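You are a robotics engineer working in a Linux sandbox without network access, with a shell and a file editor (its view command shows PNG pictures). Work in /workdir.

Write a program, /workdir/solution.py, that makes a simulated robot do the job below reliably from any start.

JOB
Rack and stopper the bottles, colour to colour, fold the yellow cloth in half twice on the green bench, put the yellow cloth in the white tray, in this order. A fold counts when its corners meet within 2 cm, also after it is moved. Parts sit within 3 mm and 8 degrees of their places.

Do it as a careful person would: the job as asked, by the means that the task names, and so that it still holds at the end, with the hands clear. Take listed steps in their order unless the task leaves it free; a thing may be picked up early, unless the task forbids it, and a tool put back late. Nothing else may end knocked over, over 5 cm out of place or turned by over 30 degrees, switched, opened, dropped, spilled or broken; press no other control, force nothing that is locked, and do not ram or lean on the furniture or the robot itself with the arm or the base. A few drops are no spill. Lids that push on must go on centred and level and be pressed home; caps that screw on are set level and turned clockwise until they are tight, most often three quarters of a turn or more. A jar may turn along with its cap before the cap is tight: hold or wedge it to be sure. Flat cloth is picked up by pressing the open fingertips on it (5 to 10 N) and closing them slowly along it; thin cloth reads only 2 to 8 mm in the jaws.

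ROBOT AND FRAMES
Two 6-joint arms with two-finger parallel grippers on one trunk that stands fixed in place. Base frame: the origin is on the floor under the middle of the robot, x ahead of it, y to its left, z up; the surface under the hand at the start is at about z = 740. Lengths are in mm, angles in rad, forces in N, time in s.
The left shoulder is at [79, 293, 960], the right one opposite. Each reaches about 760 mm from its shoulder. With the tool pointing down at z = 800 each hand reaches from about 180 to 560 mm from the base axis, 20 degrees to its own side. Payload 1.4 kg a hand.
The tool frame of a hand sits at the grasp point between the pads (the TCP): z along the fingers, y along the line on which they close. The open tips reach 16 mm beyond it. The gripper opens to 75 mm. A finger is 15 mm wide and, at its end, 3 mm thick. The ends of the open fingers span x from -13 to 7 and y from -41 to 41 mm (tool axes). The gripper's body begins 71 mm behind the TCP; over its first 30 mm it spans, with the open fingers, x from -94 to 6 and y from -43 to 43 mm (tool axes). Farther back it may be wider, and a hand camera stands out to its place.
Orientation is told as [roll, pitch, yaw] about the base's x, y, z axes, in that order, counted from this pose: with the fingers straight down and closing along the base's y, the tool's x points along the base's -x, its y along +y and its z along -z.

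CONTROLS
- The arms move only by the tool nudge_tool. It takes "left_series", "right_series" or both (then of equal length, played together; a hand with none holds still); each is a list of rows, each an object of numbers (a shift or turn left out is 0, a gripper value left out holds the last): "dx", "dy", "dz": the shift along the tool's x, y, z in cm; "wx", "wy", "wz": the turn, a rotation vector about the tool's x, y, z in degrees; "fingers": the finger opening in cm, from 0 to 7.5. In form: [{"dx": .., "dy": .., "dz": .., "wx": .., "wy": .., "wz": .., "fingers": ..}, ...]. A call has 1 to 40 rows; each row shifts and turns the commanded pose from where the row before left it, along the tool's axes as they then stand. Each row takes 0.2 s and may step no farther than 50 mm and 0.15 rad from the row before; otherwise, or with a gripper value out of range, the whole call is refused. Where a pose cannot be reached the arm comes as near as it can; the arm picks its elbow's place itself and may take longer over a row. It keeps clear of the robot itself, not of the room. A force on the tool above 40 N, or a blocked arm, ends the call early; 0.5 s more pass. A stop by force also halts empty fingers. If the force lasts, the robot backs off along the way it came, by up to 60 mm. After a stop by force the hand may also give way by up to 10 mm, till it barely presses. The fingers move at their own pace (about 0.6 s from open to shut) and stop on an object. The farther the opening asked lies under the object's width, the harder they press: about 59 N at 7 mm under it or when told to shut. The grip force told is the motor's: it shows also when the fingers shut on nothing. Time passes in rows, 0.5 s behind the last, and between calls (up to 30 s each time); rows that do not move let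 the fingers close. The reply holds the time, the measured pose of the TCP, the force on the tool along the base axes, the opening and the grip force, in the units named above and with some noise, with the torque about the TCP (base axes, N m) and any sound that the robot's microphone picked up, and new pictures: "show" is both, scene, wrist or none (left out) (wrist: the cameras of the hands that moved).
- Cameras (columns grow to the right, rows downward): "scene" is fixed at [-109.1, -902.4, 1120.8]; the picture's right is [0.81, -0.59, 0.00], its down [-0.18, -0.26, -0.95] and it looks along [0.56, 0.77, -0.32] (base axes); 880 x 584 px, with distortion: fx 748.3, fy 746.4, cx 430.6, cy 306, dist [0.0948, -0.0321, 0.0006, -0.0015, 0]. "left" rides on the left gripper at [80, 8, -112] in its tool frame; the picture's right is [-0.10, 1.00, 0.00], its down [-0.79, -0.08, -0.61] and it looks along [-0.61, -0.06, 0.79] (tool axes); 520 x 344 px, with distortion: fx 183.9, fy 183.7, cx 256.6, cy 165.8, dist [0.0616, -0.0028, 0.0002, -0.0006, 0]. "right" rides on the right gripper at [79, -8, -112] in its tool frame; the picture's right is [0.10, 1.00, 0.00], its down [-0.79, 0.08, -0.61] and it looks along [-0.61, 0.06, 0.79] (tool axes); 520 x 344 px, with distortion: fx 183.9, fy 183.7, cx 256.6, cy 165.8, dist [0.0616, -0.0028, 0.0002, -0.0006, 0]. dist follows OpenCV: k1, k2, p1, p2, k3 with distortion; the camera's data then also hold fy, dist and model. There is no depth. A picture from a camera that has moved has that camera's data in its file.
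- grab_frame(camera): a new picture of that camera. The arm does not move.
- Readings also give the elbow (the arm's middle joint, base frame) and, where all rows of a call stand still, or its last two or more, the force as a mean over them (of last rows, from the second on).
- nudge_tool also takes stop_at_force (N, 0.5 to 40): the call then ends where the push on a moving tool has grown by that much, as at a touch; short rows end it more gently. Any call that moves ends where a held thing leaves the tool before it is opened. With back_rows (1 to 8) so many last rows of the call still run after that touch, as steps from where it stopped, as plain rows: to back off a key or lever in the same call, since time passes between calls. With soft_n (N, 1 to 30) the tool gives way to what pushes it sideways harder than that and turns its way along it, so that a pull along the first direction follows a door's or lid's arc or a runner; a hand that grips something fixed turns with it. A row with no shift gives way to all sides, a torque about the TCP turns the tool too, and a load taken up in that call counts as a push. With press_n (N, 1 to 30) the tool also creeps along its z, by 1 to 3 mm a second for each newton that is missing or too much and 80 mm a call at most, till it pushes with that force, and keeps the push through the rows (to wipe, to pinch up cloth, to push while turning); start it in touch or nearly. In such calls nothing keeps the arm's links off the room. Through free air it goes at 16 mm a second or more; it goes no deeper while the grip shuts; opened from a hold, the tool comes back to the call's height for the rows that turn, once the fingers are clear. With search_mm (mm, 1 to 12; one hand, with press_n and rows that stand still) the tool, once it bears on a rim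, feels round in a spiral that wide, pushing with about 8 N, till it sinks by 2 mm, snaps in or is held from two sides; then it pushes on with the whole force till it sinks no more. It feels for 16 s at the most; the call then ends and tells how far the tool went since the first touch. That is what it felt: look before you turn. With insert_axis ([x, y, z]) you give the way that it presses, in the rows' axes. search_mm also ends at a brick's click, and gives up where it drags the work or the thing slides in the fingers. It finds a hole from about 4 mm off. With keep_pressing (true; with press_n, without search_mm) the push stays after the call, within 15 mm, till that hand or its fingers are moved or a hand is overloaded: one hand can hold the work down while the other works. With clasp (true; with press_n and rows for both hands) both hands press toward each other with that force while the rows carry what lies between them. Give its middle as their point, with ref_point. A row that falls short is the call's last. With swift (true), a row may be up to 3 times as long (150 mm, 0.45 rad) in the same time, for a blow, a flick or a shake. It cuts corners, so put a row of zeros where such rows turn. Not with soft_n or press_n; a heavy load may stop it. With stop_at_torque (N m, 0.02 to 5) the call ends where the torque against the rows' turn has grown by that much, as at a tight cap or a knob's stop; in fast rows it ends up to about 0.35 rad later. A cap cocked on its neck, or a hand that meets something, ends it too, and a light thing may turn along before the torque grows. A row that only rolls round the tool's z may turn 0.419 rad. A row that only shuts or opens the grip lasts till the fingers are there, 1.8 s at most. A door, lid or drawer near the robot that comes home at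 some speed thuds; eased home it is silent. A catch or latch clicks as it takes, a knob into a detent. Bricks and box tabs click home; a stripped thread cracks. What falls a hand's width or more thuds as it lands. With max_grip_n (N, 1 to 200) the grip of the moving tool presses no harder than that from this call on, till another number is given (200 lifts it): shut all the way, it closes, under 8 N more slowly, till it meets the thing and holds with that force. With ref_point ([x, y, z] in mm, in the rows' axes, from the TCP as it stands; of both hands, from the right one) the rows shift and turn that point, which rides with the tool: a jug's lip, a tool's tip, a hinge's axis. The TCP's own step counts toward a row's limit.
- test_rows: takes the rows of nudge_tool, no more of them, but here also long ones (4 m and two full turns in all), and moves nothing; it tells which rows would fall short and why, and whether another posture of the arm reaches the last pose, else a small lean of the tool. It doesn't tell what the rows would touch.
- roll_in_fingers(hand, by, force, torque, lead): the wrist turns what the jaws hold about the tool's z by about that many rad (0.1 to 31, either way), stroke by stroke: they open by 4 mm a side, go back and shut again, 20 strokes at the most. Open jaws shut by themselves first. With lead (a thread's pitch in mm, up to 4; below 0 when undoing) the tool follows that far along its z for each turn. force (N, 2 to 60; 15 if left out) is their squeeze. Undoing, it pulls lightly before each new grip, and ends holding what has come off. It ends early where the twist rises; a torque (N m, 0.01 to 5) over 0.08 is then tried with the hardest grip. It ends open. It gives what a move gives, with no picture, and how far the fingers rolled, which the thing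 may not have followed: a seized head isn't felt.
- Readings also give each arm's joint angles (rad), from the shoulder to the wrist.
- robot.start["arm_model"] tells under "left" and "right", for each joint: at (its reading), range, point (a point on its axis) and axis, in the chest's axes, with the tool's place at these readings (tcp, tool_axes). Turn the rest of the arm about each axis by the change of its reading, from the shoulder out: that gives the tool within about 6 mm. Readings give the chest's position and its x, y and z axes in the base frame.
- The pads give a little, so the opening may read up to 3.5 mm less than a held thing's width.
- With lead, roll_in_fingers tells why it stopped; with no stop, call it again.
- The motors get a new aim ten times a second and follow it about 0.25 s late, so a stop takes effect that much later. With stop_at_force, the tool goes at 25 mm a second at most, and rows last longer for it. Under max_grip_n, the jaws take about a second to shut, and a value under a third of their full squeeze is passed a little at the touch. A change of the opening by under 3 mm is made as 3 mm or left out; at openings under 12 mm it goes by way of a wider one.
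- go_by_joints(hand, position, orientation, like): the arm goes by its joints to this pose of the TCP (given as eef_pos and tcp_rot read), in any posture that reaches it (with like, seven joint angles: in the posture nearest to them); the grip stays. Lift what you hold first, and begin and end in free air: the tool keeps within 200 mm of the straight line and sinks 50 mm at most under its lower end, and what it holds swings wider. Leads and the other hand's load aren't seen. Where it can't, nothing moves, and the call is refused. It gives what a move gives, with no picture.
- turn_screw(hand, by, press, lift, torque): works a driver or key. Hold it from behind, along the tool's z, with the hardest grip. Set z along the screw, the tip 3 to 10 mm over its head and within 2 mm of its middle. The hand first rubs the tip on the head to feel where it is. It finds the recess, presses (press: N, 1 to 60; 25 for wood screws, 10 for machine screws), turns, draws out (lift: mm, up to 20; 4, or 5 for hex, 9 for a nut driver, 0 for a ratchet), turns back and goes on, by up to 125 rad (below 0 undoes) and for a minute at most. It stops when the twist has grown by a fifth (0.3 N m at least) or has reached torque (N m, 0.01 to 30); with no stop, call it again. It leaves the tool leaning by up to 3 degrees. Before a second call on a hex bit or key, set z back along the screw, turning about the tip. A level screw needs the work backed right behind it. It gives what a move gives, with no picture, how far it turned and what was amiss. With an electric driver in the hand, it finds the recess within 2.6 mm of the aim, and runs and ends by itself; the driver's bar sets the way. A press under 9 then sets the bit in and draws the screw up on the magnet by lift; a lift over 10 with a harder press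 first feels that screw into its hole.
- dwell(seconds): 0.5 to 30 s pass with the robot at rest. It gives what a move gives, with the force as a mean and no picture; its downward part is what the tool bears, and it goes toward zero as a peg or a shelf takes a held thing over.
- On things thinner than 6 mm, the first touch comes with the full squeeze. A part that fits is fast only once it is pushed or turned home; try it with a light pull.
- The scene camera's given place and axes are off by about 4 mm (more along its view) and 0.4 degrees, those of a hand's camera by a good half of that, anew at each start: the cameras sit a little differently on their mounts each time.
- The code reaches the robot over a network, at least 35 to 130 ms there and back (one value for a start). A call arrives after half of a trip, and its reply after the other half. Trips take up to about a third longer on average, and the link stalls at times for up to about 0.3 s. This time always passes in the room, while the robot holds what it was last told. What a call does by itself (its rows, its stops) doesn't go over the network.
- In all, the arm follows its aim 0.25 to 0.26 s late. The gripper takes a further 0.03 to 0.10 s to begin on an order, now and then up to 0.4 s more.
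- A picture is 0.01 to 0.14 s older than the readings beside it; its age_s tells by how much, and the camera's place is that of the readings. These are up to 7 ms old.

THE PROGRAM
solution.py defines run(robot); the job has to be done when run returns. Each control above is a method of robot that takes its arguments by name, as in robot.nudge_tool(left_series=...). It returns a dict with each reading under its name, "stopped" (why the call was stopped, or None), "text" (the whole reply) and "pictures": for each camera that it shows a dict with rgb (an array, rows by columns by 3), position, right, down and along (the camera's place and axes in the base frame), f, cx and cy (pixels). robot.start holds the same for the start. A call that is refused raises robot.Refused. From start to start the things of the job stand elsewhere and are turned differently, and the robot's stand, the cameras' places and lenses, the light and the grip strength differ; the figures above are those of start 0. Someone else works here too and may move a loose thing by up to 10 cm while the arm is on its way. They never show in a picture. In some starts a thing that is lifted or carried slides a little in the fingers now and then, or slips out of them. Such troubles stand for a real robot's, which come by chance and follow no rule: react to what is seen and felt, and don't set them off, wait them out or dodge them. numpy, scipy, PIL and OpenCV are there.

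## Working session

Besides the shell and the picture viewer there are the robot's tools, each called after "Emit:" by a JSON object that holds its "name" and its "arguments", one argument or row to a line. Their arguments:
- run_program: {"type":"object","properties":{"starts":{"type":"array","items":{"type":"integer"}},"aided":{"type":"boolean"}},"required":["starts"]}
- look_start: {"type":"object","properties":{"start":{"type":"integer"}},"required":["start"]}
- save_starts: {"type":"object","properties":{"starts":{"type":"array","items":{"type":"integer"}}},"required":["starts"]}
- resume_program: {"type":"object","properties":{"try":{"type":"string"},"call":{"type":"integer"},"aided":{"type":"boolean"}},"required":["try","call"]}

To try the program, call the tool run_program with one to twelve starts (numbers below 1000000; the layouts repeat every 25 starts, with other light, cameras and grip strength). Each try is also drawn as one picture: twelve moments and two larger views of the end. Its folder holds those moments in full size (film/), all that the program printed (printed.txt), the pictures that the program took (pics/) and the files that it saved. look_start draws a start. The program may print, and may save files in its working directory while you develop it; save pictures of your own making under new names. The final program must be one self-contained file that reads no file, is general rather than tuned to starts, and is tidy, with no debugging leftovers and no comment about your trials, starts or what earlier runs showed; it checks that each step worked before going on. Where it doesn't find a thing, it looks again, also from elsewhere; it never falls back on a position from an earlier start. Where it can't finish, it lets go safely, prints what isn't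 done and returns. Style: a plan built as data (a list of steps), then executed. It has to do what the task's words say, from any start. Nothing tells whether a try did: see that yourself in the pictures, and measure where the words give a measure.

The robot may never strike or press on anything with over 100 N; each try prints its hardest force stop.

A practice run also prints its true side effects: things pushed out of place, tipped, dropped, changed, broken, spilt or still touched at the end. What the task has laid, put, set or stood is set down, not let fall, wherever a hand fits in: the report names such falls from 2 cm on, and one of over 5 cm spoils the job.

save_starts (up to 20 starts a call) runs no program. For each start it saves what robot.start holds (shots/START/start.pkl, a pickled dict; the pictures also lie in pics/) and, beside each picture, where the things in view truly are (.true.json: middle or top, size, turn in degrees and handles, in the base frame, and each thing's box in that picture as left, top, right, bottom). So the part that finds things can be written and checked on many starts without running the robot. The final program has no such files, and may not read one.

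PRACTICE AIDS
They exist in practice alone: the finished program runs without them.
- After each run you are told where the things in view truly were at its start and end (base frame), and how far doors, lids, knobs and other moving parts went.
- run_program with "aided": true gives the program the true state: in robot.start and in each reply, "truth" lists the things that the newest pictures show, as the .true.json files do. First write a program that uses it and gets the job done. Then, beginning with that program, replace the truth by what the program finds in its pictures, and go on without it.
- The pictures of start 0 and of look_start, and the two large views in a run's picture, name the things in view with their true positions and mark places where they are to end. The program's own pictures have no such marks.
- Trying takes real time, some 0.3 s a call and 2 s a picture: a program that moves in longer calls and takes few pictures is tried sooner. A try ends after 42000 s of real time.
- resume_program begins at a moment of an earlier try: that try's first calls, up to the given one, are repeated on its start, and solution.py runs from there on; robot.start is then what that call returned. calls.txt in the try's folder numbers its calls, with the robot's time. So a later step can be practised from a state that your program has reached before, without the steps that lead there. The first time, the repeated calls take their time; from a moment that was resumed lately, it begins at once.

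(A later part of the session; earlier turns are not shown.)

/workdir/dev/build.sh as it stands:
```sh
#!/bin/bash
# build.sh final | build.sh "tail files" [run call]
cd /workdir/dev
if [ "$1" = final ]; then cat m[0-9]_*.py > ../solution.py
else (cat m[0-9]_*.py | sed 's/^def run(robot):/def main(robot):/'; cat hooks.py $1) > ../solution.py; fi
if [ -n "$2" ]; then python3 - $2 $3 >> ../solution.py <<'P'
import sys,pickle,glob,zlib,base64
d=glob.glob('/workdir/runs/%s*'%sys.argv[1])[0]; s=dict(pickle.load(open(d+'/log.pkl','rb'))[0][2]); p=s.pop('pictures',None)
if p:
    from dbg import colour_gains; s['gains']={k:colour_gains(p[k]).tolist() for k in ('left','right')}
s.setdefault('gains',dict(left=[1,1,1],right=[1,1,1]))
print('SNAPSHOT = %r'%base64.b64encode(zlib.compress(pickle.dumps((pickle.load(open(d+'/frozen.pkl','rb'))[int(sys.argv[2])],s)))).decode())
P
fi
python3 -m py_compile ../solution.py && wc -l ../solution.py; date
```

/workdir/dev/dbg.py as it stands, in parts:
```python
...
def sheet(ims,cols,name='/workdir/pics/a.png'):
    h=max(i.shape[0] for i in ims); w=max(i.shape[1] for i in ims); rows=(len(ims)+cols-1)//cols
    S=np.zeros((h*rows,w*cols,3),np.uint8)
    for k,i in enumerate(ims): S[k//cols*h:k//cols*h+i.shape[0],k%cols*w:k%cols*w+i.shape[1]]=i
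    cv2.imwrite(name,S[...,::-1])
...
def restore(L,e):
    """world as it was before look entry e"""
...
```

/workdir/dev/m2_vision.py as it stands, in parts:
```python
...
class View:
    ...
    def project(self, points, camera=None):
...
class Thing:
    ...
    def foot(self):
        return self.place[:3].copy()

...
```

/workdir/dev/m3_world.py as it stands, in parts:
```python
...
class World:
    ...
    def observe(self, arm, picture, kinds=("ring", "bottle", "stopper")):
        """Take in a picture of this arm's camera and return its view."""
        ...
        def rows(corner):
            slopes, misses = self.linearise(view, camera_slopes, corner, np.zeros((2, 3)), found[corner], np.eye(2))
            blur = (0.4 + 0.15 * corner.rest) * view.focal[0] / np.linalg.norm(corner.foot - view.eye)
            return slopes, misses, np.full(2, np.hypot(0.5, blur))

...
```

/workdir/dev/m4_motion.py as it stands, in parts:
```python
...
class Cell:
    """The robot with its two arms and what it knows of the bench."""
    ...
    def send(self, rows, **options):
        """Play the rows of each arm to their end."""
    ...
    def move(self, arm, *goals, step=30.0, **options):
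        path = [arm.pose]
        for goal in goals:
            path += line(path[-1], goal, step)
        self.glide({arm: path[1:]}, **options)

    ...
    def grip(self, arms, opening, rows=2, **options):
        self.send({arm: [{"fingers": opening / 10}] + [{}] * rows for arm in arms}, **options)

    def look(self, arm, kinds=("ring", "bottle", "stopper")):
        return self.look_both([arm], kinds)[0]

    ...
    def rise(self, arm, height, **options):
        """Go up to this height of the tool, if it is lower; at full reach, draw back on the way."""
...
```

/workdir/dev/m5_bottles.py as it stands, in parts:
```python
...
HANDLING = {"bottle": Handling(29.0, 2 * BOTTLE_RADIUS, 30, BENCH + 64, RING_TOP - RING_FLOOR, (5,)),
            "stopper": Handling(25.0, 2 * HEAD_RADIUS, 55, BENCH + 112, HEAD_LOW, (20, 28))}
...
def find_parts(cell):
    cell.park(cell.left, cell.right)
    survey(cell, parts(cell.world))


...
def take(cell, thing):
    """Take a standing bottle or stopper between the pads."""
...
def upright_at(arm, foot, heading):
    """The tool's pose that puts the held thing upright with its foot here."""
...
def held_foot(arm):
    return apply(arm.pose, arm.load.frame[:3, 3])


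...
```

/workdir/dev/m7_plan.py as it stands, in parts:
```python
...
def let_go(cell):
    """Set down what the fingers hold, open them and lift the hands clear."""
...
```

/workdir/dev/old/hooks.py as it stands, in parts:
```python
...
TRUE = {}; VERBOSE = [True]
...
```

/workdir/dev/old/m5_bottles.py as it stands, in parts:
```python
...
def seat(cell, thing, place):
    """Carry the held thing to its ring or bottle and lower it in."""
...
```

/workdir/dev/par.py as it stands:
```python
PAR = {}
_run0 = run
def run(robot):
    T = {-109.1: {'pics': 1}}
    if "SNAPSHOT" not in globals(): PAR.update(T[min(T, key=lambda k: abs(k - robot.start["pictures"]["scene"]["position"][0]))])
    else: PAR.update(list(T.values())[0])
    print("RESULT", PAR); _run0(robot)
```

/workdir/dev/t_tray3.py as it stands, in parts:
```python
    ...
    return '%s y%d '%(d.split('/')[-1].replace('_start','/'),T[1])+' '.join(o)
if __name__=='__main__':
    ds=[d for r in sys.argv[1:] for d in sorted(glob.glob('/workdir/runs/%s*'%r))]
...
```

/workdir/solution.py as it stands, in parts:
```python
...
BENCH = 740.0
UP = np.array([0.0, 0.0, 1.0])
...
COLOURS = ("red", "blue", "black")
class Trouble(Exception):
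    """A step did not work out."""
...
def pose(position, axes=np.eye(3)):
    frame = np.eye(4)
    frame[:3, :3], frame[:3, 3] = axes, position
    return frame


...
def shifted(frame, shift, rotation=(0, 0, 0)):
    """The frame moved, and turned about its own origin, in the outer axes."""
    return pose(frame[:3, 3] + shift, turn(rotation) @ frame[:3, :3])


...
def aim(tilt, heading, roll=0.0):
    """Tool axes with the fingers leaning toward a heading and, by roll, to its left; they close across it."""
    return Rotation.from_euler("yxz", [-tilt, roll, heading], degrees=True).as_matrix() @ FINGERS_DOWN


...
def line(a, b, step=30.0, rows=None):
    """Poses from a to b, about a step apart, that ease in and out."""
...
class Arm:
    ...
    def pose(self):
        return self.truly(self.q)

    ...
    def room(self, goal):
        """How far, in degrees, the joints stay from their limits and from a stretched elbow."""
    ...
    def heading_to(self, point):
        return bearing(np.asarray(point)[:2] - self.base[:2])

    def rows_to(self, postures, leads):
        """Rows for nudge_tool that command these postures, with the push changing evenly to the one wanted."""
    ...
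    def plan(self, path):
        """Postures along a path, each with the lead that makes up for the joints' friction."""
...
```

View /workdir/pics/a.png

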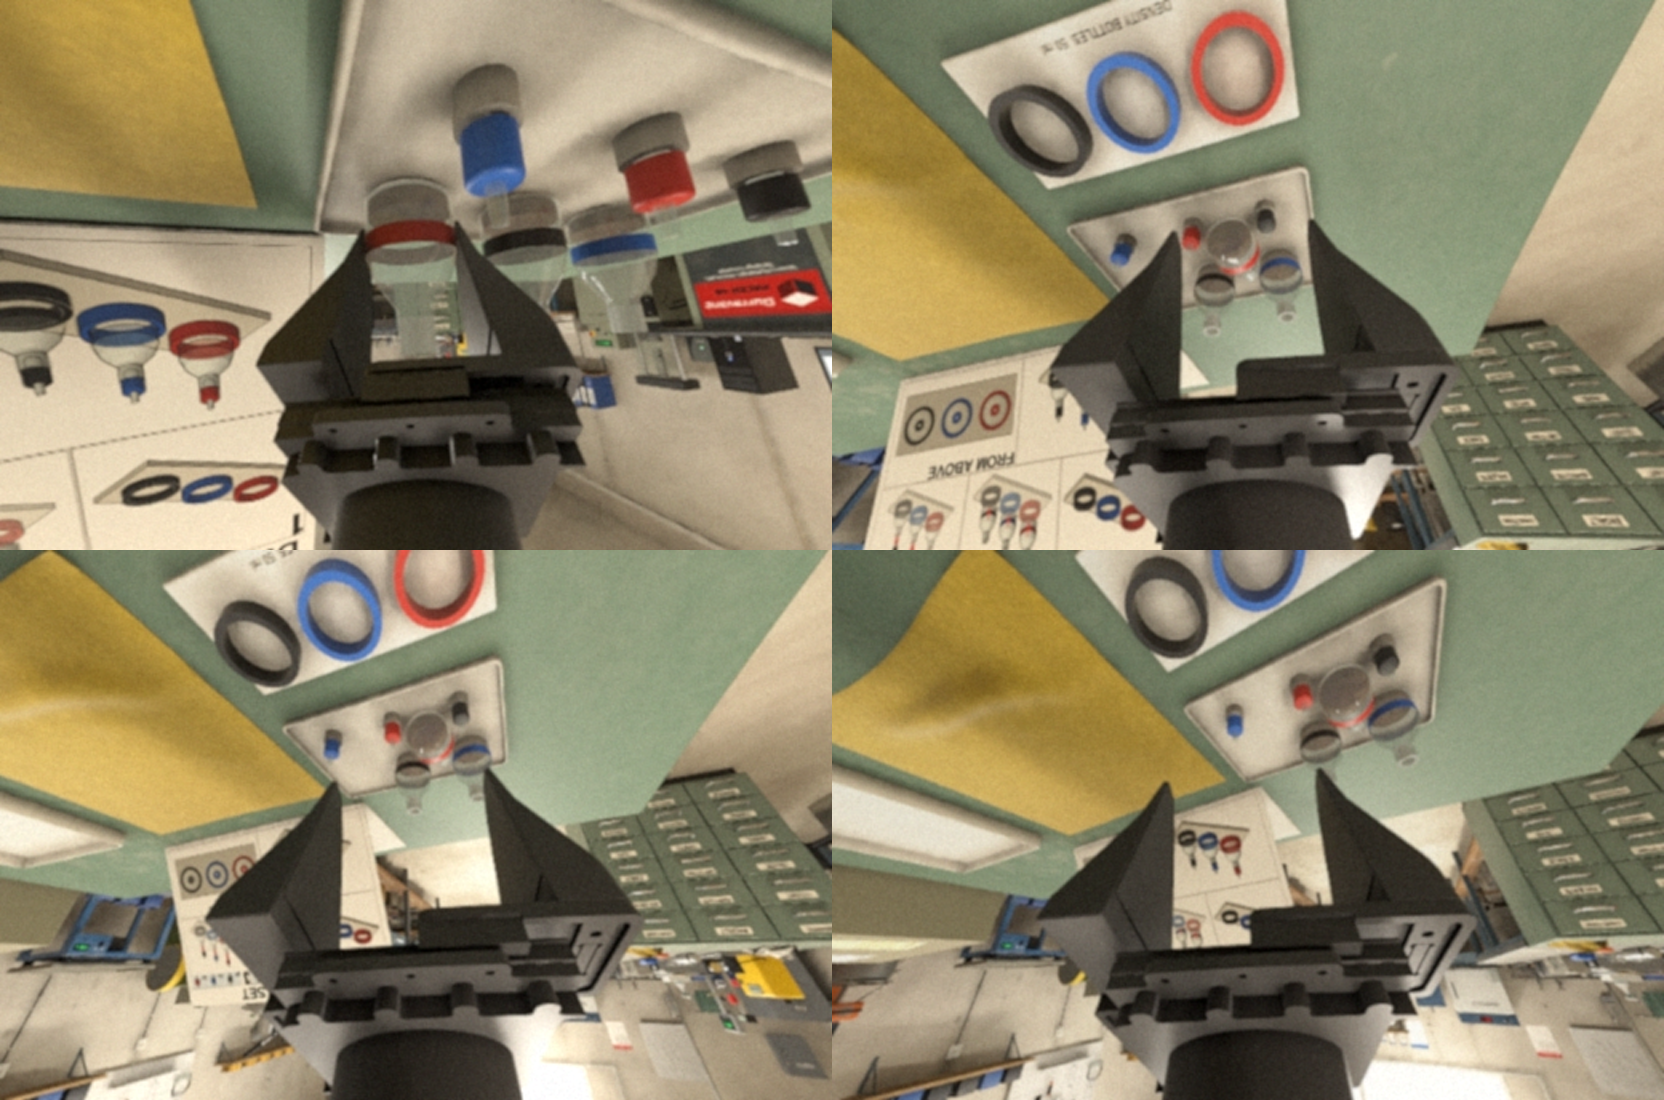

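```bash
cd /workdir/runs; for d in 03[3-6]* 130*; do n=$(grep -c "load " $d/printed.txt); [ $n -gt 0 ] && echo "$d loads $n slid $(grep -c SLID $d/printed.txt) lost $(grep -c '^TROUBLE.*left the tool' $d/printed.txt) moved $(grep -c MOVED $d/printed.txt) $(grep -E 'SLID|=====' $d/printed.txt | grep -B1 SLID | grep ===== | sed 's/===== //; s/ the//; s/ bottle//' | tr '\n' ',')"; done; cd ../dev; cat m.sh c1.py; ls ../runs/130_start164 ../runs/130_start164/film; python3 - <<'P'
import pickle
L=pickle.load(open('/workdir/runs/130_start164/log.pkl','rb'))
s=L[0][2]['arm_model']['left']; print(s['range'])
P
```

```text
034_start0 loads 53 slid 9 lost 0 moved 2 red stopper [565.  166.7 744.2  -0. ] [443.8 231.1 750.4  -0. ],blue stopper [563.4  95.2 744.1  -0. ] [441.7 159.4 750.4  -0. ],black stopper [565.3 239.9 744.   -0. ] [441.4  87.1 749.9  -0. ],
034_start1 loads 20 slid 0 lost 0 moved 3 
034_start2 loads 71 slid 20 lost 0 moved 59 red stopper [567.8 255.7 743.8   0. ] [444.5 330.2 750.4  -0. ],blue stopper [566.5 253.8 743.6  -0. ] [443.4 255.  750.7  -0. ],black stopper [475.5 415.  752.5  -0. ] [448.4 186.3 750.4   0. ],
034_start3 loads 19 slid 0 lost 0 moved 6 
034_start4 loads 22 slid 0 lost 0 moved 7 
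034_start6 loads 58 slid 26 lost 0 moved 4 red stopper [551.3 302.1 744.1  -0. ] [445.2 383.  750.2  -0. ],blue stopper [548.6 230.9 743.7   0. ] [441.9 311.4 750.3  -0. ],black stopper [530.7 374.  740.6  -0. ] [440.8 238.5 750.5   0. ],
035_start10 loads 21 slid 1 lost 0 moved 1 blue [634.4 331.6 743.7   0. ] [442.8 260.3 740.4   0. ],
035_start11 loads 36 slid 4 lost 0 moved 0 red stopper [556.  236.6 744.   -0. ] [442.8 332.6 750.2  -0. ],blue stopper [555.7 164.6 743.7  -0. ] [441.6 259.8 750.4  -0. ],
035_start12 loads 20 slid 0 lost 0 moved 0 
035_start13 loads 50 slid 3 lost 0 moved 0 red stopper [569.3 262.1 744.2   0. ] [445.3 332.7 750.2  -0. ],blue stopper [572.  186.1 739.1  -0. ] [443.5 260.2 750.5  -0. ],
035_start14 loads 31 slid 2 lost 0 moved 0 red [627.4  80.5 744.    0. ] [446.3 231.7 740.3   0. ],red stopper [553.3 150.6 744.1  -0. ] [442.8 231.6 750.4  -0. ],
035_start7 loads 45 slid 3 lost 0 moved 13 blue [627.  423.  743.8   0. ] [443.6 360.3 740.    0. ],black [622.7 349.4 744.   -0. ] [441.3 288.1 739.9   0. ],red stopper [552.5 352.9 744.   -0. ] [444.6 432.6 750.2  -0. ],
035_start8 loads 40 slid 4 lost 0 moved 0 blue [630.6 259.5 744.    0. ] [442.3 210.1 740.4  -0. ],black [629.6 186.7 743.8  -0. ] [440.9 137.6 739.8   0. ],red stopper [559.6 188.7 744.   -0. ] [444.8 282.7 750.3   0. ],blue stopper [557.9 116.5 743.7  -0. ] [442.  210.3 750.5  -0. ],
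035_start9 loads 1 slid 0 lost 0 moved 1 
036_start10 loads 40 slid 0 lost 0 moved 0 
036_start13 loads 42 slid 0 lost 0 moved 0 
036_start34 loads 32 slid 0 lost 1 moved 0 
036_start35 loads 47 slid 1 lost 1 moved 0 stopper blue,
036_start7 loads 83 slid 0 lost 0 moved 0 
036_start9 loads 43 slid 1 lost 0 moved 4 stopper blue,
130_start150 loads 35 slid 0 lost 0 moved 0 
130_start164 loads 1 slid 0 lost 1 moved 0 
130_start176 loads 30 slid 0 lost 0 moved 0 
130_start177 loads 35 slid 1 lost 0 moved 0 stopper red,
130_start178 loads 37 slid 0 lost 0 moved 0 
130_start179 loads 45 slid 1 lost 0 moved 0 rack red,
130_start180 loads 58 slid 1 lost 0 moved 0 stopper blue,
130_start181 loads 32 slid 0 lost 0 moved 0 
130_start182 loads 41 slid 1 lost 0 moved 0 rack black,
130_start184 loads 58 slid 0 lost 0 moved 0 
130_start185 loads 35 slid 0 lost 0 moved 0 
130_start186 loads 28 slid 1 lost 0 moved 0 stopper blue,
#!/bin/bash
# m.sh "tails" "{start: dict(...), ...}"  : per-start parameters (dev only), keyed by the scene camera's place
cd /workdir/dev; python3 - "$2" > par.py <<'P'
import sys,pickle
d=eval(sys.argv[1]); T={round(float(pickle.load(open('/workdir/shots/%d/start.pkl'%n,'rb'))['pictures']['scene']['position'][0]),1):v for n,v in d.items()}
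print('PAR = {}\n_run0 = run\ndef run(robot):\n    T = %r\n    if "SNAPSHOT" not in globals(): PAR.update(T[min(T, key=lambda k: abs(k - robot.start["pictures"]["scene"]["position"][0]))])\n    else: PAR.update(list(T.values())[0])\n    print("RESULT", PAR); _run0(robot)'%T)
P
./build.sh "par.py $1" $3 $4
def main(robot):
    cell = Cell(robot); find_parts(cell); go_on(cell, 7)
../runs/130_start164:
calls.txt
film
film.png
frozen.pkl
log.pkl
pics
printed.txt
solution.py

../runs/130_start164/film:
00_0s.png
01_19s.png
02_43s.png
03_59s.png
04_81s.png
05_108s.png
06_128s.png
07_162s.png
08_192s.png
09_229s.png
10_285s.png
11_324s.png
[[-2.58309, 3.01942], [-1.53589, 2.05949], [0.0, 0.0], [0.03491, 3.05433], [-1.53589, 1.53589], [0.03491, 3.10669], [-2.05949, 2.05949]]
```

```bash
cd /workdir/runs; grep -h -B1 "^TROUBLE.*left the tool" 036_start3[45]/printed.txt | cut -c1-120; for d in 130_start179 130_start182 130_start177; do grep -B4 -A2 SLID $d/printed.txt | cut -c1-170; echo; done; grep -l "^TROUBLE.*left the tool" */printed.txt | wc -l; grep -h -A1 "^TROUBLE.*left the tool" */printed.txt | grep '^#' | awk '{print $3}' | sed 's/:[0-9]*//g' | sort | uniq -c
```

```text
#263 437s push<press_on:1460<fold_across:1553 R[383.4 -17.1 759.7] t10 w42.4 F[ 1.  0. 10.] 
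TROUBLE stopped in row 19 (right hand): the held thing left the tool; the commanded pose is now the measured one
--
#337 566s move<scoop:1582<lay_in_tray:1608 R[ 391.4 -202.9  768.5] t36 w36.0 F[-0. -1.  2.] 
TROUBLE stopped in row 16 (right hand): the held thing left the tool; the commanded pose is now the measured one
   seen XXX...XX..  corr [-0.1  0.9 -0. ] [-0.1 -0.1  0.1] load True [13.3 -0.  33.5] ax [0.5 0.3]
#30 56s move<land:981<home_in:1116 L[440.4 332.1 804. ] t28 w43.7 F[-1. -0.  1.] foot[444.6 332.1 768.2] 
#31 57s steady<land:982<home_in:1116 L[440.3 332.8 804.3] t28 w43.7 F[-1.  0. -0.] foot[444.5 332.7 768.5] 
#32 58s look_both<look:993<home_in:1117 L[440.3 332.4 804.1] t28 w43.7 F[-1. -0.  1.] foot[444.5 332.4 768.3] 
   seen XXX...XX..  corr [ 0.   0.2 -0.2] [-0.  -0.   0.1] load True SLID [12.9 -0.  34.8] ax [-1.3  0.1]
#33 60s move<lower_into:1226<fit:1285 L[439.  332.3 788.9] t28 w43.7 F[ 0. -1.  3.] foot[444.2 332.4 752.2] 
#34 61s look_both<look:993<lower_into:1229 L[439.  332.3 788.9] t28 w43.7 F[0. 0. 3.] foot[444.2 332.4 752.2] 

#93 151s move<carry_to:1199<fit:1284 L[617.9 352.7 789.2] t24 w43.6 F[ 0. -0. -1.] foot[621.9 352.9 752.7] 
#94 153s move<rise:1025<carry_to:1200 L[616.4 352.5 835.7] t23 w43.6 F[-2. -0. -3.] foot[620.1 352.7 799.1] 
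#95 157s move<carry_to:1205<fit:1284 L[439.6 288.2 842.4] t25 w43.6 F[ 3.  0. -0.] foot[444.5 287.9 806. ] 
#96 158s look_both<look:993<carry_to:1206 L[439.6 288.2 842.3] t25 w43.6 F[ 3. -0. -1.] foot[444.5 287.9 805.9] 
   seen XXXXX.X.X.  corr [-0.9 -0.3  0.6] [ 0.   0.3 -0.2] load True SLID [12.2  0.  38.1] ax [-1.2 -0.1]
#97 161s move<land:981<home_in:1116 L[439.3 289.1 809.3] t23 w43.6 F[1. 1. 0.] foot[443.2 288.9 769.5] 
#98 161s steady<land:982<home_in:1116 L[439.  289.5 809.3] t23 w43.6 F[ 0. -0. -2.] foot[442.9 289.2 769.5] 

   seen XXXXXX.X..  corr [-0.  -0.1 -0. ] [-0.  0. -0.] load True [ 3.1 -0.  33.8] ax [0.  0.1]
#132 218s move<lower_into:1226<fit:1285 L[440.8 331.1 855.6] t10 w15.2 F[-0. -0.  4.] foot[443.8 331.3 821.7] 
#133 220s push<lower_into:1228<fit:1285 L[439.6 331.3 848.1] t10 w15.2 F[ 0. -1. 10.] foot[442.5 331.5 814.3] 
#134 220s look_both<look:993<lower_into:1229 L[439.5 331.2 848. ] t10 w15.2 F[-0. -0. 11.] foot[442.3 331.4 814.2] 
   seen XXXXXX.XX.  corr [ 1.  -0.5  1.1] [-0.1 -0.1 -0.1] load False SLID [ 3.1 -0.  33.8] ax [0. 0.]
#135 222s push<press_home:1263<fit:1286 L[439.9 330.3 847. ] t10 w15.2 F[-0. -0. 23.] foot[442.6 330.4 813.1] 
#136 224s push<press_home:1263<fit:1286 L[436.6 329.9 841.1] t9 w15.2 F[ 2. -0. 30.] foot[438.9 330.  807.2] 

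20
      1 grip
      1 grip<fold_across<attempt
      1 move<carry_to<fit
      9 scoop<lay_in_tray<attempt
      4 scoop_variant
      2 shut_on_cloth<pinch<fold_across
      2 shut_on_cloth<pinch<pinch_both_layers
      2 shut_on_cloth<scoop<lay_in_tray
      1 slow
```

```bash
cd /workdir/dev; cp m2_vision.py old/m2_130.py; cp m3_world.py old/m3_130.py; cp m5_bottles.py old/m5_130.py; cp m7_plan.py old/m7_130.py; cp m6_cloth.py old/m6_130.py; cp m4_motion.py old/m4_130.py; ./build.sh final; cp ../solution.py old/final_130.py
cat > d1.py <<'E'
def drop(cell, seat, share):
    """practice: let the held thing fall on its way"""
    arm = cell.left; thing = arm.load.thing
    height = HANDLING[thing.kind].carry_height
    cell.move(arm, shifted(arm.pose, UP * 16), step=6)
    if share < 0:
        cell.rise(arm, arm.pose[2, 3] + height + share * 40 - held_foot(arm)[2], step=20)
        cell.grip([arm], arm.width + 12)
    else:
        cell.rise(arm, arm.pose[2, 3] + height - held_foot(arm)[2], step=20)
        aimed = np.r_[seat.foot[:2], height]
        over = upright_at(arm, aimed, arm.heading_to(aimed))
        side = np.clip((held_foot(arm) - aimed) * [1, 0, 0], -55, 55)
        path = line(arm.pose, shifted(over, side), 22); path += line(path[-1], over, 22)
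        k = int(share * len(path)); path = path[:k + 4]
        postures, leads = arm.plan(path); rows = arm.rows_to(postures, leads); rows[min(k, len(rows) - 1)]['fingers'] = (arm.width + 12) / 10
        with suppress(Trouble): cell.send({arm: rows})
    arm.width = 5.0
    raise Trouble('practice drop')
def pictures_of(cell, thing):
    arm = cell.left; name = thing.colour + (' density bottle' if thing.kind == 'bottle' else ' stopper')
    cell.move(arm, pose([440, thing.foot[1], BENCH + 185], aim(22, 0)), fingers=75); cell.look(arm, ['ring'])
    t = TRUE[name]; print('RESULT fell', {k: v for k, v in t.items() if k not in ('box',)})
    c = np.array(t['centre'], float)
    for back, left, h, tilt, sw in ((30, 0, 130, 25, 0), (10, -40, 110, 25, 25), (10, 40, 110, 25, -25), (-10, 0, 100, 35, 0)):
        spot = np.r_[c[:2] + [-back, left], BENCH + h + 20]
        for extra in (0, 10, 20):
            g = pose(spot, aim(tilt + extra, arm.heading_to(spot) + sw))
            if arm.room(g) > 10:
                cell.move(arm, g); cell.look(arm, ['ring']); break
def main(robot):
    cell = Cell(robot); find_parts(cell); W = cell.world
    rng = np.random.default_rng(int(abs(robot.start['pictures']['scene']['position'][0]) * 10))
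    order = rng.permutation(3)
    for kind, k in (('stopper', 0), ('bottle', 1)):
        thing = W[COLOURS[order[k]] + ' ' + kind]
        try:
            take(cell, thing); drop(cell, W[thing.colour + ' ring'], rng.uniform(-0.15, 1))
        except Trouble as t: print('RESULT', t)
        let_go(cell); thing.known = False
        with suppress(Trouble): pictures_of(cell, thing)
E
./build.sh d1.py
```

```text
1726 ../solution.py
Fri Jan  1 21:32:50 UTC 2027
1913 ../solution.py
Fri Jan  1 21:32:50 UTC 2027
```

Emit:
{"name": "run_program", "arguments": {
  "starts": [200,201,202,203,204,205,206,208,211,214],
  "aided": true
}}

```text
start 200: the program ran to its end; ended at 110 s after 64 calls; force stops 0; side effects: none; picture: runs/131_start200/film.png
truly, at the start (base frame, mm): bottle rack middle [440.0, 160.0, 753.0], turned -90.0 degrees; red density bottle middle [638.0, 95.0, 783.0], turned -90.0 degrees; red stopper middle [569.0, 167.0, 765.0], turned -90.0 degrees; blue density bottle middle [639.0, 239.0, 783.0], turned -90.0 degrees; blue stopper middle [568.0, 95.0, 765.0], turned -90.0 degrees; black density bottle middle [639.0, 167.0, 783.0], turned -90.0 degrees; black stopper middle [569.0, 239.0, 765.0], turned -90.0 degrees; yellow cloth middle [514.0, -160.0, 741.0], its own corners [[367.0, -326.0, 741.0], [664.0, -329.0, 742.0], [662.0, 10.0, 741.0], [364.0, 6.0, 746.0]], 100% lying open; green bench top [520.0, -160.0, 740.0], turned -90.0 degrees; cloth tray top [510.0, -490.0, 744.0], turned -90.0 degrees; white tray middle [510.0, -490.0, 752.0], turned -90.0 degrees
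truly, at the end (base frame, mm): bottle rack middle [440.0, 160.0, 753.0], turned -90.0 degrees; red density bottle middle [487.0, 180.0, 774.0], turned -147.0 degrees; red stopper middle [568.0, 167.0, 765.0], turned -90.0 degrees; blue density bottle middle [639.0, 239.0, 783.0], turned -90.0 degrees; blue stopper middle [568.0, 95.0, 765.0], turned -90.0 degrees; black density bottle middle [638.0, 167.0, 783.0], turned -90.0 degrees; black stopper middle [567.0, 126.0, 752.0], turned 131.0 degrees; yellow cloth middle [514.0, -160.0, 741.0], its own corners [[367.0, -326.0, 741.0], [664.0, -329.0, 742.0], [662.0, 10.0, 741.0], [364.0, 6.0, 746.0]], 100% lying open; green bench top [520.0, -160.0, 740.0], turned -90.0 degrees; cloth tray top [510.0, -490.0, 744.0], turned -90.0 degrees; bottle tray middle [608.0, 167.0, 748.0], turned -90.0 degrees; white tray middle [510.0, -490.0, 752.0], turned -90.0 degrees

start 201: the program ran to its end; ended at 106 s after 65 calls; force stops 0; side effects: none; picture: runs/131_start201/film.png
truly, at the start (base frame, mm): bottle rack middle [440.0, 310.0, 753.0], turned -90.0 degrees; red density bottle middle [626.0, 237.0, 783.0], turned -90.0 degrees; red stopper middle [556.0, 309.0, 765.0], turned -90.0 degrees; blue density bottle middle [626.0, 381.0, 783.0], turned -90.0 degrees; blue stopper middle [556.0, 237.0, 765.0], turned -90.0 degrees; black density bottle middle [626.0, 309.0, 783.0], turned -90.0 degrees; black stopper middle [556.0, 381.0, 765.0], turned -90.0 degrees; yellow cloth middle [514.0, -10.0, 741.0], its own corners [[367.0, -176.0, 741.0], [664.0, -179.0, 742.0], [662.0, 160.0, 741.0], [364.0, 156.0, 746.0]], 100% lying open; green bench top [520.0, -10.0, 740.0], turned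 -90.0 degrees; cloth tray top [510.0, -340.0, 744.0], turned -90.0 degrees; white tray middle [510.0, -340.0, 752.0], turned -90.0 degrees
truly, at the end (base frame, mm): bottle rack middle [440.0, 310.0, 753.0], turned -90.0 degrees; red density bottle middle [626.0, 237.0, 783.0], turned -90.0 degrees; blue density bottle middle [592.0, 373.0, 783.0], turned -84.0 degrees; blue stopper middle [556.0, 237.0, 765.0], turned -90.0 degrees; black density bottle middle [626.0, 309.0, 783.0], turned -90.0 degrees; black stopper middle [556.0, 381.0, 765.0], turned -90.0 degrees; yellow cloth middle [514.0, -10.0, 741.0], its own corners [[367.0, -176.0, 741.0], [664.0, -179.0, 742.0], [662.0, 160.0, 741.0], [364.0, 156.0, 746.0]], 100% lying open; green bench top [520.0, -10.0, 740.0], turned -90.0 degrees; cloth tray top [510.0, -340.0, 744.0], turned -90.0 degrees; bottle tray middle [596.0, 309.0, 748.0], turned -90.0 degrees; white tray middle [510.0, -340.0, 752.0], turned -90.0 degrees; density bottle leaflet middle [784.0, -37.0, 873.0], turned -91.0 degrees

start 202: the program ran to its end; ended at 98 s after 59 calls; force stops 0; side effects: none; picture: runs/131_start202/film.png
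truly, at the start (base frame, mm): bottle rack middle [440.0, 260.0, 753.0], turned -90.0 degrees; red density bottle middle [637.0, 177.0, 783.0], turned -90.0 degrees; red stopper middle [568.0, 249.0, 765.0], turned -90.0 degrees; blue density bottle middle [638.0, 321.0, 783.0], turned -90.0 degrees; blue stopper middle [567.0, 177.0, 765.0], turned -90.0 degrees; black density bottle middle [638.0, 249.0, 783.0], turned -90.0 degrees; black stopper middle [568.0, 321.0, 765.0], turned -90.0 degrees; yellow cloth middle [514.0, -60.0, 741.0], its own corners [[367.0, -226.0, 741.0], [664.0, -229.0, 742.0], [662.0, 110.0, 741.0], [364.0, 106.0, 746.0]], 100% lying open; green bench top [520.0, -60.0, 740.0], turned -90.0 degrees; cloth tray top [510.0, -390.0, 744.0], turned -90.0 degrees
truly, at the end (base frame, mm): bottle rack middle [440.0, 260.0, 753.0], turned -90.0 degrees; red density bottle middle [636.0, 177.0, 783.0], turned -91.0 degrees; red stopper middle [567.0, 249.0, 765.0], turned -91.0 degrees; blue density bottle middle [638.0, 320.0, 783.0], turned -91.0 degrees; blue stopper middle [519.0, 301.0, 748.0], turned -25.0 degrees; black density bottle middle [599.0, 243.0, 783.0], turned -92.0 degrees; black stopper middle [568.0, 321.0, 765.0], turned -91.0 degrees; yellow cloth middle [514.0, -60.0, 741.0], its own corners [[367.0, -226.0, 741.0], [664.0, -229.0, 742.0], [662.0, 110.0, 741.0], [364.0, 106.0, 746.0]], 100% lying open; green bench top [520.0, -60.0, 740.0], turned -90.0 degrees; cloth tray top [510.0, -390.0, 744.0], turned -90.0 degrees; bottle tray middle [607.0, 249.0, 748.0], turned -91.0 degrees; white tray middle [510.0, -390.0, 752.0], turned -90.0 degrees; density bottle leaflet middle [793.0, -115.0, 873.0], turned -89.0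 degrees

start 203: the program ran to its end; ended at 116 s after 72 calls; force stops 0; side effects: none; picture: runs/131_start203/film.png
truly, at the start (base frame, mm): bottle rack middle [440.0, 210.0, 753.0], turned -90.0 degrees; red density bottle middle [641.0, 131.0, 783.0], turned -86.0 degrees; red stopper middle [566.0, 198.0, 765.0], turned -86.0 degrees; blue density bottle middle [631.0, 275.0, 783.0], turned -86.0 degrees; blue stopper middle [571.0, 126.0, 765.0], turned -86.0 degrees; black density bottle middle [636.0, 203.0, 783.0], turned -86.0 degrees; black stopper middle [561.0, 270.0, 765.0], turned -86.0 degrees; yellow cloth middle [514.0, -110.0, 741.0], its own corners [[367.0, -276.0, 741.0], [664.0, -279.0, 742.0], [662.0, 60.0, 741.0], [364.0, 56.0, 746.0]], 100% lying open; green bench top [520.0, -110.0, 740.0], turned -90.0 degrees; cloth tray top [510.0, -440.0, 744.0], turned -90.0 degrees; white tray middle [510.0, -440.0, 752.0], turned -90.0 degrees
truly, at the end (base frame, mm): bottle rack middle [440.0, 210.0, 753.0], turned -90.0 degrees; red density bottle middle [641.0, 131.0, 783.0], turned -86.0 degrees; red stopper middle [326.0, 255.0, 748.0], turned -24.0 degrees; blue density bottle middle [631.0, 275.0, 783.0], turned -86.0 degrees; blue stopper middle [571.0, 126.0, 765.0], turned -86.0 degrees; black density bottle middle [610.0, 166.0, 764.0], turned -93.0 degrees; black stopper middle [561.0, 270.0, 765.0], turned -86.0 degrees; yellow cloth middle [514.0, -110.0, 741.0], its own corners [[367.0, -276.0, 741.0], [664.0, -279.0, 742.0], [662.0, 60.0, 741.0], [364.0, 56.0, 746.0]], 100% lying open; green bench top [520.0, -110.0, 740.0], turned -90.0 degrees; cloth tray top [510.0, -440.0, 744.0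], turned -90.0 degrees; bottle tray middle [606.0, 201.0, 748.0], turned -86.0 degrees; white tray middle [510.0, -440.0, 752.0], turned -90.0 degrees; density bottle leaflet middle [805.0, -110.0, 873.0], turned -90.0 degrees

start 204: the program ran to its end; ended at 117 s after 73 calls; force stops 0; side effects: none; picture: runs/131_start204/film.png
truly, at the start (base frame, mm): bottle rack middle [440.0, 260.0, 753.0], turned -90.0 degrees; red density bottle middle [624.0, 176.0, 783.0], turned -89.0 degrees; red stopper middle [553.0, 247.0, 765.0], turned -89.0 degrees; blue density bottle middle [622.0, 320.0, 783.0], turned -89.0 degrees; blue stopper middle [554.0, 175.0, 765.0], turned -89.0 degrees; black density bottle middle [623.0, 248.0, 783.0], turned -89.0 degrees; black stopper middle [552.0, 319.0, 765.0], turned -89.0 degrees; yellow cloth middle [514.0, -60.0, 741.0], its own corners [[367.0, -226.0, 741.0], [664.0, -229.0, 742.0], [662.0, 110.0, 741.0], [364.0, 106.0, 746.0]], 100% lying open; green bench top [520.0, -60.0, 740.0], turned -90.0 degrees; cloth tray top [510.0, -390.0, 744.0], turned -90.0 degrees
truly, at the end (base frame, mm): bottle rack middle [440.0, 260.0, 753.0], turned -90.0 degrees; red density bottle middle [583.0, 189.0, 783.0], turned -84.0 degrees; red stopper middle [552.0, 247.0, 765.0], turned -89.0 degrees; blue density bottle middle [622.0, 320.0, 783.0], turned -89.0 degrees; blue stopper middle [494.0, 259.0, 748.0], turned 172.0 degrees; black density bottle middle [622.0, 248.0, 783.0], turned -89.0 degrees; black stopper middle [552.0, 319.0, 765.0], turned -89.0 degrees; yellow cloth middle [514.0, -60.0, 741.0], its own corners [[367.0, -226.0, 741.0], [664.0, -229.0, 742.0], [662.0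, 110.0, 741.0], [364.0, 106.0, 746.0]], 100% lying open; green bench top [520.0, -60.0, 740.0], turned -90.0 degrees; cloth tray top [510.0, -390.0, 744.0], turned -90.0 degrees; bottle tray middle [592.0, 248.0, 748.0], turned -89.0 degrees; white tray middle [510.0, -390.0, 752.0], turned -90.0 degrees; density bottle leaflet middle [788.0, -33.0, 873.0], turned -89.0 degrees

start 205: the program ran to its end; ended at 123 s after 74 calls; force stops 0; side effects: none; picture: runs/131_start205/film.png
truly, at the start (base frame, mm): bottle rack middle [440.0, 360.0, 753.0], turned -90.0 degrees; red density bottle middle [620.0, 288.0, 783.0], turned -90.0 degrees; red stopper middle [550.0, 360.0, 765.0], turned -90.0 degrees; blue density bottle middle [620.0, 432.0, 783.0], turned -90.0 degrees; blue stopper middle [550.0, 288.0, 765.0], turned -90.0 degrees; black density bottle middle [620.0, 360.0, 783.0], turned -90.0 degrees; black stopper middle [550.0, 432.0, 765.0], turned -90.0 degrees; yellow cloth middle [514.0, 40.0, 741.0], its own corners [[367.0, -126.0, 741.0], [664.0, -129.0, 742.0], [662.0, 210.0, 741.0], [364.0, 206.0, 746.0]], 100% lying open; green bench top [520.0, 40.0, 740.0], turned -90.0 degrees; cloth tray top [510.0, -290.0, 744.0], turned -90.0 degrees; white tray middle [510.0, -290.0, 752.0], turned -90.0 degrees
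truly, at the end (base frame, mm): bottle rack middle [440.0, 360.0, 753.0], turned -90.0 degrees; red density bottle middle [620.0, 288.0, 783.0], turned -90.0 degrees; red stopper middle [550.0, 360.0, 765.0], turned -90.0 degrees; blue density bottle middle [620.0, 432.0, 783.0], turned -90.0 degrees; blue stopper middle [506.0, 384.0, 748.0], turned 8.0 degrees; black density bottle middle [542.0, 298.0, 785.0], turned -128.0 degrees; black stopper middle [550.0, 432.0, 765.0], turned -90.0 degrees; yellow cloth middle [514.0, 40.0, 741.0], its own corners [[367.0, -126.0, 741.0], [664.0, -129.0, 742.0], [662.0, 210.0, 741.0], [364.0, 206.0, 746.0]], 100% lying open; green bench top [520.0, 40.0, 740.0], turned -90.0 degrees; cloth tray top [510.0, -290.0, 744.0], turned -90.0 degrees; bottle tray middle [590.0, 359.0, 748.0], turned -90.0 degrees; white tray middle [510.0, -290.0, 752.0], turned -90.0 degrees; density bottle leaflet middle [784.0, -31.0, 873.0], turned -89.0 degrees

start 206: the program ran to its end; ended at 96 s after 59 calls; force stops 0; side effects: none; picture: runs/131_start206/film.png
truly, at the start (base frame, mm): bottle rack middle [440.0, 310.0, 753.0], turned -90.0 degrees; red density bottle middle [626.0, 231.0, 783.0], turned -89.0 degrees; red stopper middle [555.0, 303.0, 765.0], turned -89.0 degrees; blue density bottle middle [624.0, 375.0, 783.0], turned -89.0 degrees; blue stopper middle [556.0, 231.0, 765.0], turned -89.0 degrees; black density bottle middle [625.0, 303.0, 783.0], turned -89.0 degrees; black stopper middle [554.0, 375.0, 765.0], turned -89.0 degrees; yellow cloth middle [514.0, -10.0, 741.0], its own corners [[367.0, -176.0, 741.0], [664.0, -179.0, 742.0], [662.0, 160.0, 741.0], [364.0, 156.0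, 746.0]], 100% lying open; green bench top [520.0, -10.0, 740.0], turned -90.0 degrees; cloth tray top [510.0, -340.0, 744.0], turned -90.0 degrees; bottle tray middle [595.0, 303.0, 748.0], turned -89.0 degrees; white tray middle [510.0, -340.0, 752.0], turned -90.0 degrees
truly, at the end (base frame, mm): bottle rack middle [440.0, 310.0, 753.0], turned -90.0 degrees; red density bottle middle [589.0, 245.0, 783.0], turned -82.0 degrees; red stopper middle [555.0, 303.0, 765.0], turned -89.0 degrees; blue density bottle middle [624.0, 375.0, 783.0], turned -89.0 degrees; blue stopper middle [499.0, 269.0, 748.0], turned 1.0 degrees; black density bottle middle [625.0, 303.0, 783.0], turned -89.0 degrees; black stopper middle [554.0, 375.0, 765.0], turned -89.0 degrees; yellow cloth middle [514.0, -10.0, 741.0], its own corners [[367.0, -176.0, 741.0], [664.0, -179.0, 742.0], [662.0, 160.0, 741.0], [364.0, 156.0, 746.0]], 100% lying open; green bench top [520.0, -10.0, 740.0], turned -90.0 degrees; cloth tray top [510.0, -340.0, 744.0], turned -90.0 degrees; bottle tray middle [595.0, 303.0, 748.0], turned -89.0 degrees; white tray middle [510.0, -340.0, 752.0], turned -90.0 degrees; density bottle leaflet middle [794.0, 33.0, 873.0], turned -89.0 degrees

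start 208: the program ran to its end; ended at 94 s after 56 calls; force stops 0; side effects: none; picture: runs/131_start208/film.png
truly, at the start (base frame, mm): bottle rack middle [440.0, 210.0, 753.0], turned -90.0 degrees; red density bottle middle [632.0, 119.0, 783.0], turned -90.0 degrees; red stopper middle [562.0, 191.0, 765.0], turned -90.0 degrees; blue density bottle middle [631.0, 263.0, 783.0], turned -90.0 degrees; blue stopper middle [562.0, 119.0, 765.0], turned -90.0 degrees; black density bottle middle [632.0, 191.0, 783.0], turned -90.0 degrees; black stopper middle [561.0, 263.0, 765.0], turned -90.0 degrees; yellow cloth middle [514.0, -110.0, 741.0], its own corners [[367.0, -276.0, 741.0], [664.0, -279.0, 742.0], [662.0, 60.0, 741.0], [364.0, 56.0, 746.0]], 100% lying open; green bench top [520.0, -110.0, 740.0], turned -90.0 degrees; cloth tray top [510.0, -440.0, 744.0], turned -90.0 degrees
truly, at the end (base frame, mm): bottle rack middle [440.0, 210.0, 753.0], turned -90.0 degrees; red density bottle middle [631.0, 119.0, 783.0], turned -90.0 degrees; red stopper middle [561.0, 191.0, 765.0], turned -90.0 degrees; blue density bottle middle [631.0, 263.0, 783.0], turned -90.0 degrees; blue stopper middle [458.0, 202.0, 768.0], turned -68.0 degrees; black density bottle middle [521.0, 144.0, 772.0], turned -77.0 degrees; black stopper middle [561.0, 263.0, 765.0], turned -90.0 degrees; yellow cloth middle [514.0, -110.0, 741.0], its own corners [[367.0, -276.0, 741.0], [664.0, -279.0, 742.0], [662.0, 60.0, 741.0], [364.0, 56.0, 746.0]], 100% lying open; green bench top [520.0, -110.0, 740.0], turned -90.0 degrees; cloth tray top [510.0, -440.0, 744.0], turned -90.0 degrees; bottle tray middle [601.0, 191.0, 748.0], turned -90.0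 degrees; white tray middle [510.0, -440.0, 752.0], turned -90.0 degrees; density bottle leaflet middle [800.0, -125.0, 873.0], turned -88.0 degrees

start 211: the program ran to its end; ended at 95 s after 56 calls; force stops 0; side effects: none; picture: runs/131_start211/film.png
truly, at the start (base frame, mm): bottle rack middle [440.0, 260.0, 753.0], turned -90.0 degrees; red density bottle middle [630.0, 167.0, 783.0], turned -89.0 degrees; red stopper middle [559.0, 238.0, 765.0], turned -89.0 degrees; blue density bottle middle [627.0, 311.0, 783.0], turned -89.0 degrees; blue stopper middle [560.0, 166.0, 765.0], turned -89.0 degrees; black density bottle middle [629.0, 239.0, 783.0], turned -89.0 degrees; black stopper middle [557.0, 310.0, 765.0], turned -89.0 degrees; yellow cloth middle [514.0, -60.0, 741.0], its own corners [[367.0, -226.0, 741.0], [664.0, -229.0, 742.0], [662.0, 110.0, 741.0], [364.0, 106.0, 746.0]], 100% lying open; green bench top [520.0, -60.0, 740.0], turned -90.0 degrees; cloth tray top [510.0, -390.0, 744.0], turned -90.0 degrees; white tray middle [510.0, -390.0, 752.0], turned -90.0 degrees
truly, at the end (base frame, mm): bottle rack middle [440.0, 260.0, 753.0], turned -90.0 degrees; red density bottle middle [582.0, 195.0, 783.0], turned -75.0 degrees; red stopper middle [558.0, 238.0, 765.0], turned -89.0 degrees; blue density bottle middle [627.0, 311.0, 783.0], turned -89.0 degrees; blue stopper middle [457.0, 258.0, 763.0], turned -69.0 degrees; black density bottle middle [628.0, 239.0, 783.0], turned -89.0 degrees; black stopper middle [557.0, 310.0, 765.0], turned -89.0 degrees; yellow cloth middle [514.0, -60.0, 741.0], its own corners [[367.0, -226.0, 741.0], [664.0, -229.0, 742.0], [662.0, 110.0, 741.0],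 [364.0, 106.0, 746.0]], 100% lying open; green bench top [520.0, -60.0, 740.0], turned -90.0 degrees; cloth tray top [510.0, -390.0, 744.0], turned -90.0 degrees; bottle tray middle [598.0, 238.0, 748.0], turned -89.0 degrees; white tray middle [510.0, -390.0, 752.0], turned -90.0 degrees; density bottle leaflet middle [798.0, -60.0, 873.0], turned -91.0 degrees

start 214: the program ran to its end; ended at 107 s after 62 calls; force stops 0; side effects: none; picture: runs/131_start214/film.png
truly, at the start (base frame, mm): bottle rack middle [440.0, 160.0, 753.0], turned -90.0 degrees; red density bottle middle [626.0, 81.0, 783.0], turned -91.0 degrees; red stopper middle [557.0, 154.0, 765.0], turned -91.0 degrees; blue density bottle middle [627.0, 225.0, 783.0], turned -91.0 degrees; blue stopper middle [556.0, 82.0, 765.0], turned -91.0 degrees; black density bottle middle [627.0, 153.0, 783.0], turned -91.0 degrees; black stopper middle [557.0, 226.0, 765.0], turned -91.0 degrees; yellow cloth middle [514.0, -160.0, 741.0], its own corners [[367.0, -326.0, 741.0], [664.0, -329.0, 742.0], [662.0, 10.0, 741.0], [364.0, 6.0, 746.0]], 100% lying open; green bench top [520.0, -160.0, 740.0], turned -90.0 degrees; cloth tray top [510.0, -490.0, 744.0], turned -90.0 degrees; white tray middle [510.0, -490.0, 752.0], turned -90.0 degrees
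truly, at the end (base frame, mm): bottle rack middle [440.0, 160.0, 753.0], turned -90.0 degrees; red density bottle middle [626.0, 81.0, 783.0], turned -91.0 degrees; red stopper middle [520.0, 200.0, 761.0], turned -87.0 degrees; blue density bottle middle [500.0, 161.0, 789.0], turned -75.0 degrees; blue stopper middle [556.0, 82.0, 765.0], turned -91.0 degrees; black density bottle middle [627.0, 153.0, 783.0], turned -91.0 degrees; black stopper middle [557.0, 226.0, 765.0], turned -91.0 degrees; yellow cloth middle [514.0, -160.0, 741.0], its own corners [[367.0, -326.0, 741.0], [664.0, -329.0, 742.0], [662.0, 10.0, 741.0], [364.0, 6.0, 746.0]], 100% lying open; green bench top [520.0, -160.0, 740.0], turned -90.0 degrees; cloth tray top [510.0, -490.0, 744.0], turned -90.0 degrees; bottle tray middle [597.0, 153.0, 748.0], turned -91.0 degrees; white tray middle [510.0, -490.0, 752.0], turned -90.0 degrees; density bottle leaflet middle [796.0, -161.0, 873.0], turned -89.0 degrees
```

```bash
cd /workdir/runs; grep -h -E "RESULT fell|Error" 131*/printed.txt | cut -c12-260
```

```text
 {'name': 'black stopper', 'centre': [567.0, 126.0, 752.0], 'size': [17.0, 17.0, 42.0], 'yaw': 131.0, 'tilt': 91, 'foot_top_z': [741.0, 764.0]}
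 {'name': 'red density bottle', 'centre': [487.0, 180.0, 774.0], 'size': [45.0, 45.0, 78.0], 'yaw': -147.0, 'tilt': 69, 'foot_top_z': [735.0, 812.0]}
 {'name': 'red stopper', 'centre': [522.0, 346.0, 773.0], 'size': [17.0, 17.0, 42.0], 'yaw': -85.0, 'tilt': 0, 'foot_top_z': [752.0, 794.0]}
 {'name': 'blue density bottle', 'centre': [592.0, 373.0, 783.0], 'size': [45.0, 45.0, 78.0], 'yaw': -84.0, 'tilt': 0, 'foot_top_z': [744.0, 822.0]}
 {'name': 'blue stopper', 'centre': [519.0, 301.0, 748.0], 'size': [17.0, 17.0, 42.0], 'yaw': -25.0, 'tilt': 91, 'foot_top_z': [737.0, 760.0]}
 {'name': 'black density bottle', 'centre': [599.0, 243.0, 783.0], 'size': [45.0, 45.0, 78.0], 'yaw': -92.0, 'tilt': 0, 'foot_top_z': [744.0, 822.0]}
 {'name': 'red stopper', 'centre': [326.0, 255.0, 748.0], 'size': [17.0, 17.0, 42.0], 'yaw': -24.0, 'tilt': 91, 'foot_top_z': [739.0, 758.0]}
 {'name': 'black density bottle', 'centre': [610.0, 166.0, 764.0], 'size': [45.0, 45.0, 78.0], 'yaw': -93.0, 'tilt': 106, 'foot_top_z': [724.0, 803.0]}
 {'name': 'blue stopper', 'centre': [494.0, 259.0, 748.0], 'size': [17.0, 17.0, 42.0], 'yaw': 172.0, 'tilt': 91, 'foot_top_z': [737.0, 759.0]}
 {'name': 'red density bottle', 'centre': [583.0, 189.0, 783.0], 'size': [45.0, 45.0, 78.0], 'yaw': -84.0, 'tilt': 0, 'foot_top_z': [744.0, 822.0]}
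 {'name': 'blue stopper', 'centre': [506.0, 384.0, 748.0], 'size': [17.0, 17.0, 42.0], 'yaw': 8.0, 'tilt': 91, 'foot_top_z': [736.0, 761.0]}
 {'name': 'black density bottle', 'centre': [542.0, 298.0, 785.0], 'size': [45.0, 45.0, 78.0], 'yaw': -128.0, 'tilt': 49, 'foot_top_z': [735.0, 834.0]}
 {'name': 'blue stopper', 'centre': [499.0, 269.0, 748.0], 'size': [17.0, 17.0, 42.0], 'yaw': 1.0, 'tilt': 91, 'foot_top_z': [736.0, 761.0]}
 {'name': 'red density bottle', 'centre': [589.0, 245.0, 783.0], 'size': [45.0, 45.0, 78.0], 'yaw': -82.0, 'tilt': 0, 'foot_top_z': [744.0, 822.0]}
 {'name': 'blue stopper', 'centre': [458.0, 202.0, 768.0], 'size': [17.0, 17.0, 42.0], 'yaw': -68.0, 'tilt': 41, 'foot_top_z': [745.0, 792.0]}
 {'name': 'black density bottle', 'centre': [521.0, 144.0, 772.0], 'size': [45.0, 45.0, 78.0], 'yaw': -77.0, 'tilt': 73, 'foot_top_z': [732.0, 812.0]}
 {'name': 'blue stopper', 'centre': [457.0, 258.0, 763.0], 'size': [17.0, 17.0, 42.0], 'yaw': -69.0, 'tilt': 63, 'foot_top_z': [743.0, 783.0]}
 {'name': 'red density bottle', 'centre': [582.0, 195.0, 783.0], 'size': [45.0, 45.0, 78.0], 'yaw': -75.0, 'tilt': 0, 'foot_top_z': [744.0, 822.0]}
 {'name': 'red stopper', 'centre': [520.0, 200.0, 761.0], 'size': [17.0, 17.0, 42.0], 'yaw': -87.0, 'tilt': 19, 'foot_top_z': [738.0, 784.0]}
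 {'name': 'blue density bottle', 'centre': [500.0, 161.0, 789.0], 'size': [45.0, 45.0, 78.0], 'yaw': -75.0, 'tilt': 0, 'foot_top_z': [750.0, 828.0]}
```

```bash
cd /workdir/dev; cat > t_fall.py <<'E'
from dbg import *
def fallen(run):
    """yield (name, truth, [look entries]) for each practice drop"""
    L=pickle.load(open(run+'/log.pkl','rb')); out=[]; T={}
    txt=open(run+'/printed.txt').read().split('\n'); groups=[]; 
    for l in txt:
        if l.startswith('#') and 'look_both' in l and 'pictures_of' in l:
            n=int(l.split()[0][1:])
            if not groups or n-groups[-1][1][-1]>3: groups.append([None,[n]])
            else: groups[-1][1].append(n)
        if l.startswith('RESULT fell'): groups[-1][0]=eval(l[12:])
    for t,ns in groups:
        out.append((t,[e for e in L if e[0]=='look' and e[1] in ns]))
    return L,out
if __name__=='__main__':
    kind=sys.argv[1]; ims=[]
    for run in sorted(glob.glob('/workdir/runs/131*')):
        L,G=fallen(run)
        for t,es in G:
            if kind in t['name'] and (kind=='stopper' or t['tilt']>5):
                for e in es[1:5] if kind=='bottle' else es[2:5]:
                    W=restore(L,e); v=W.observe(W.left if 0 else W.arms['left'],e[3],['ring']); q=v.project(np.array(t['centre'])); R=40 if kind=='stopper' else 60
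                    I=cv2.getRectSubPix(v.rgb,(2*R,2*R),tuple(map(float,q))); I=cv2.resize(np.clip(I,0,255).astype(np.uint8),(270,270) if kind=='stopper' else (340,340),interpolation=cv2.INTER_CUBIC)
                    cv2.putText(I,'%s %d t%d'%(run[-3:],e[1],t['tilt']),(4,16),0,.5,(255,255,0),1); ims.append(I)
    sheet(ims,6 if kind=='stopper' else 4,'/workdir/pics/%s.png'%kind[0])
E
python3 t_fall.py stopper; python3 t_fall.py bottle
```

```text
(no output)
```

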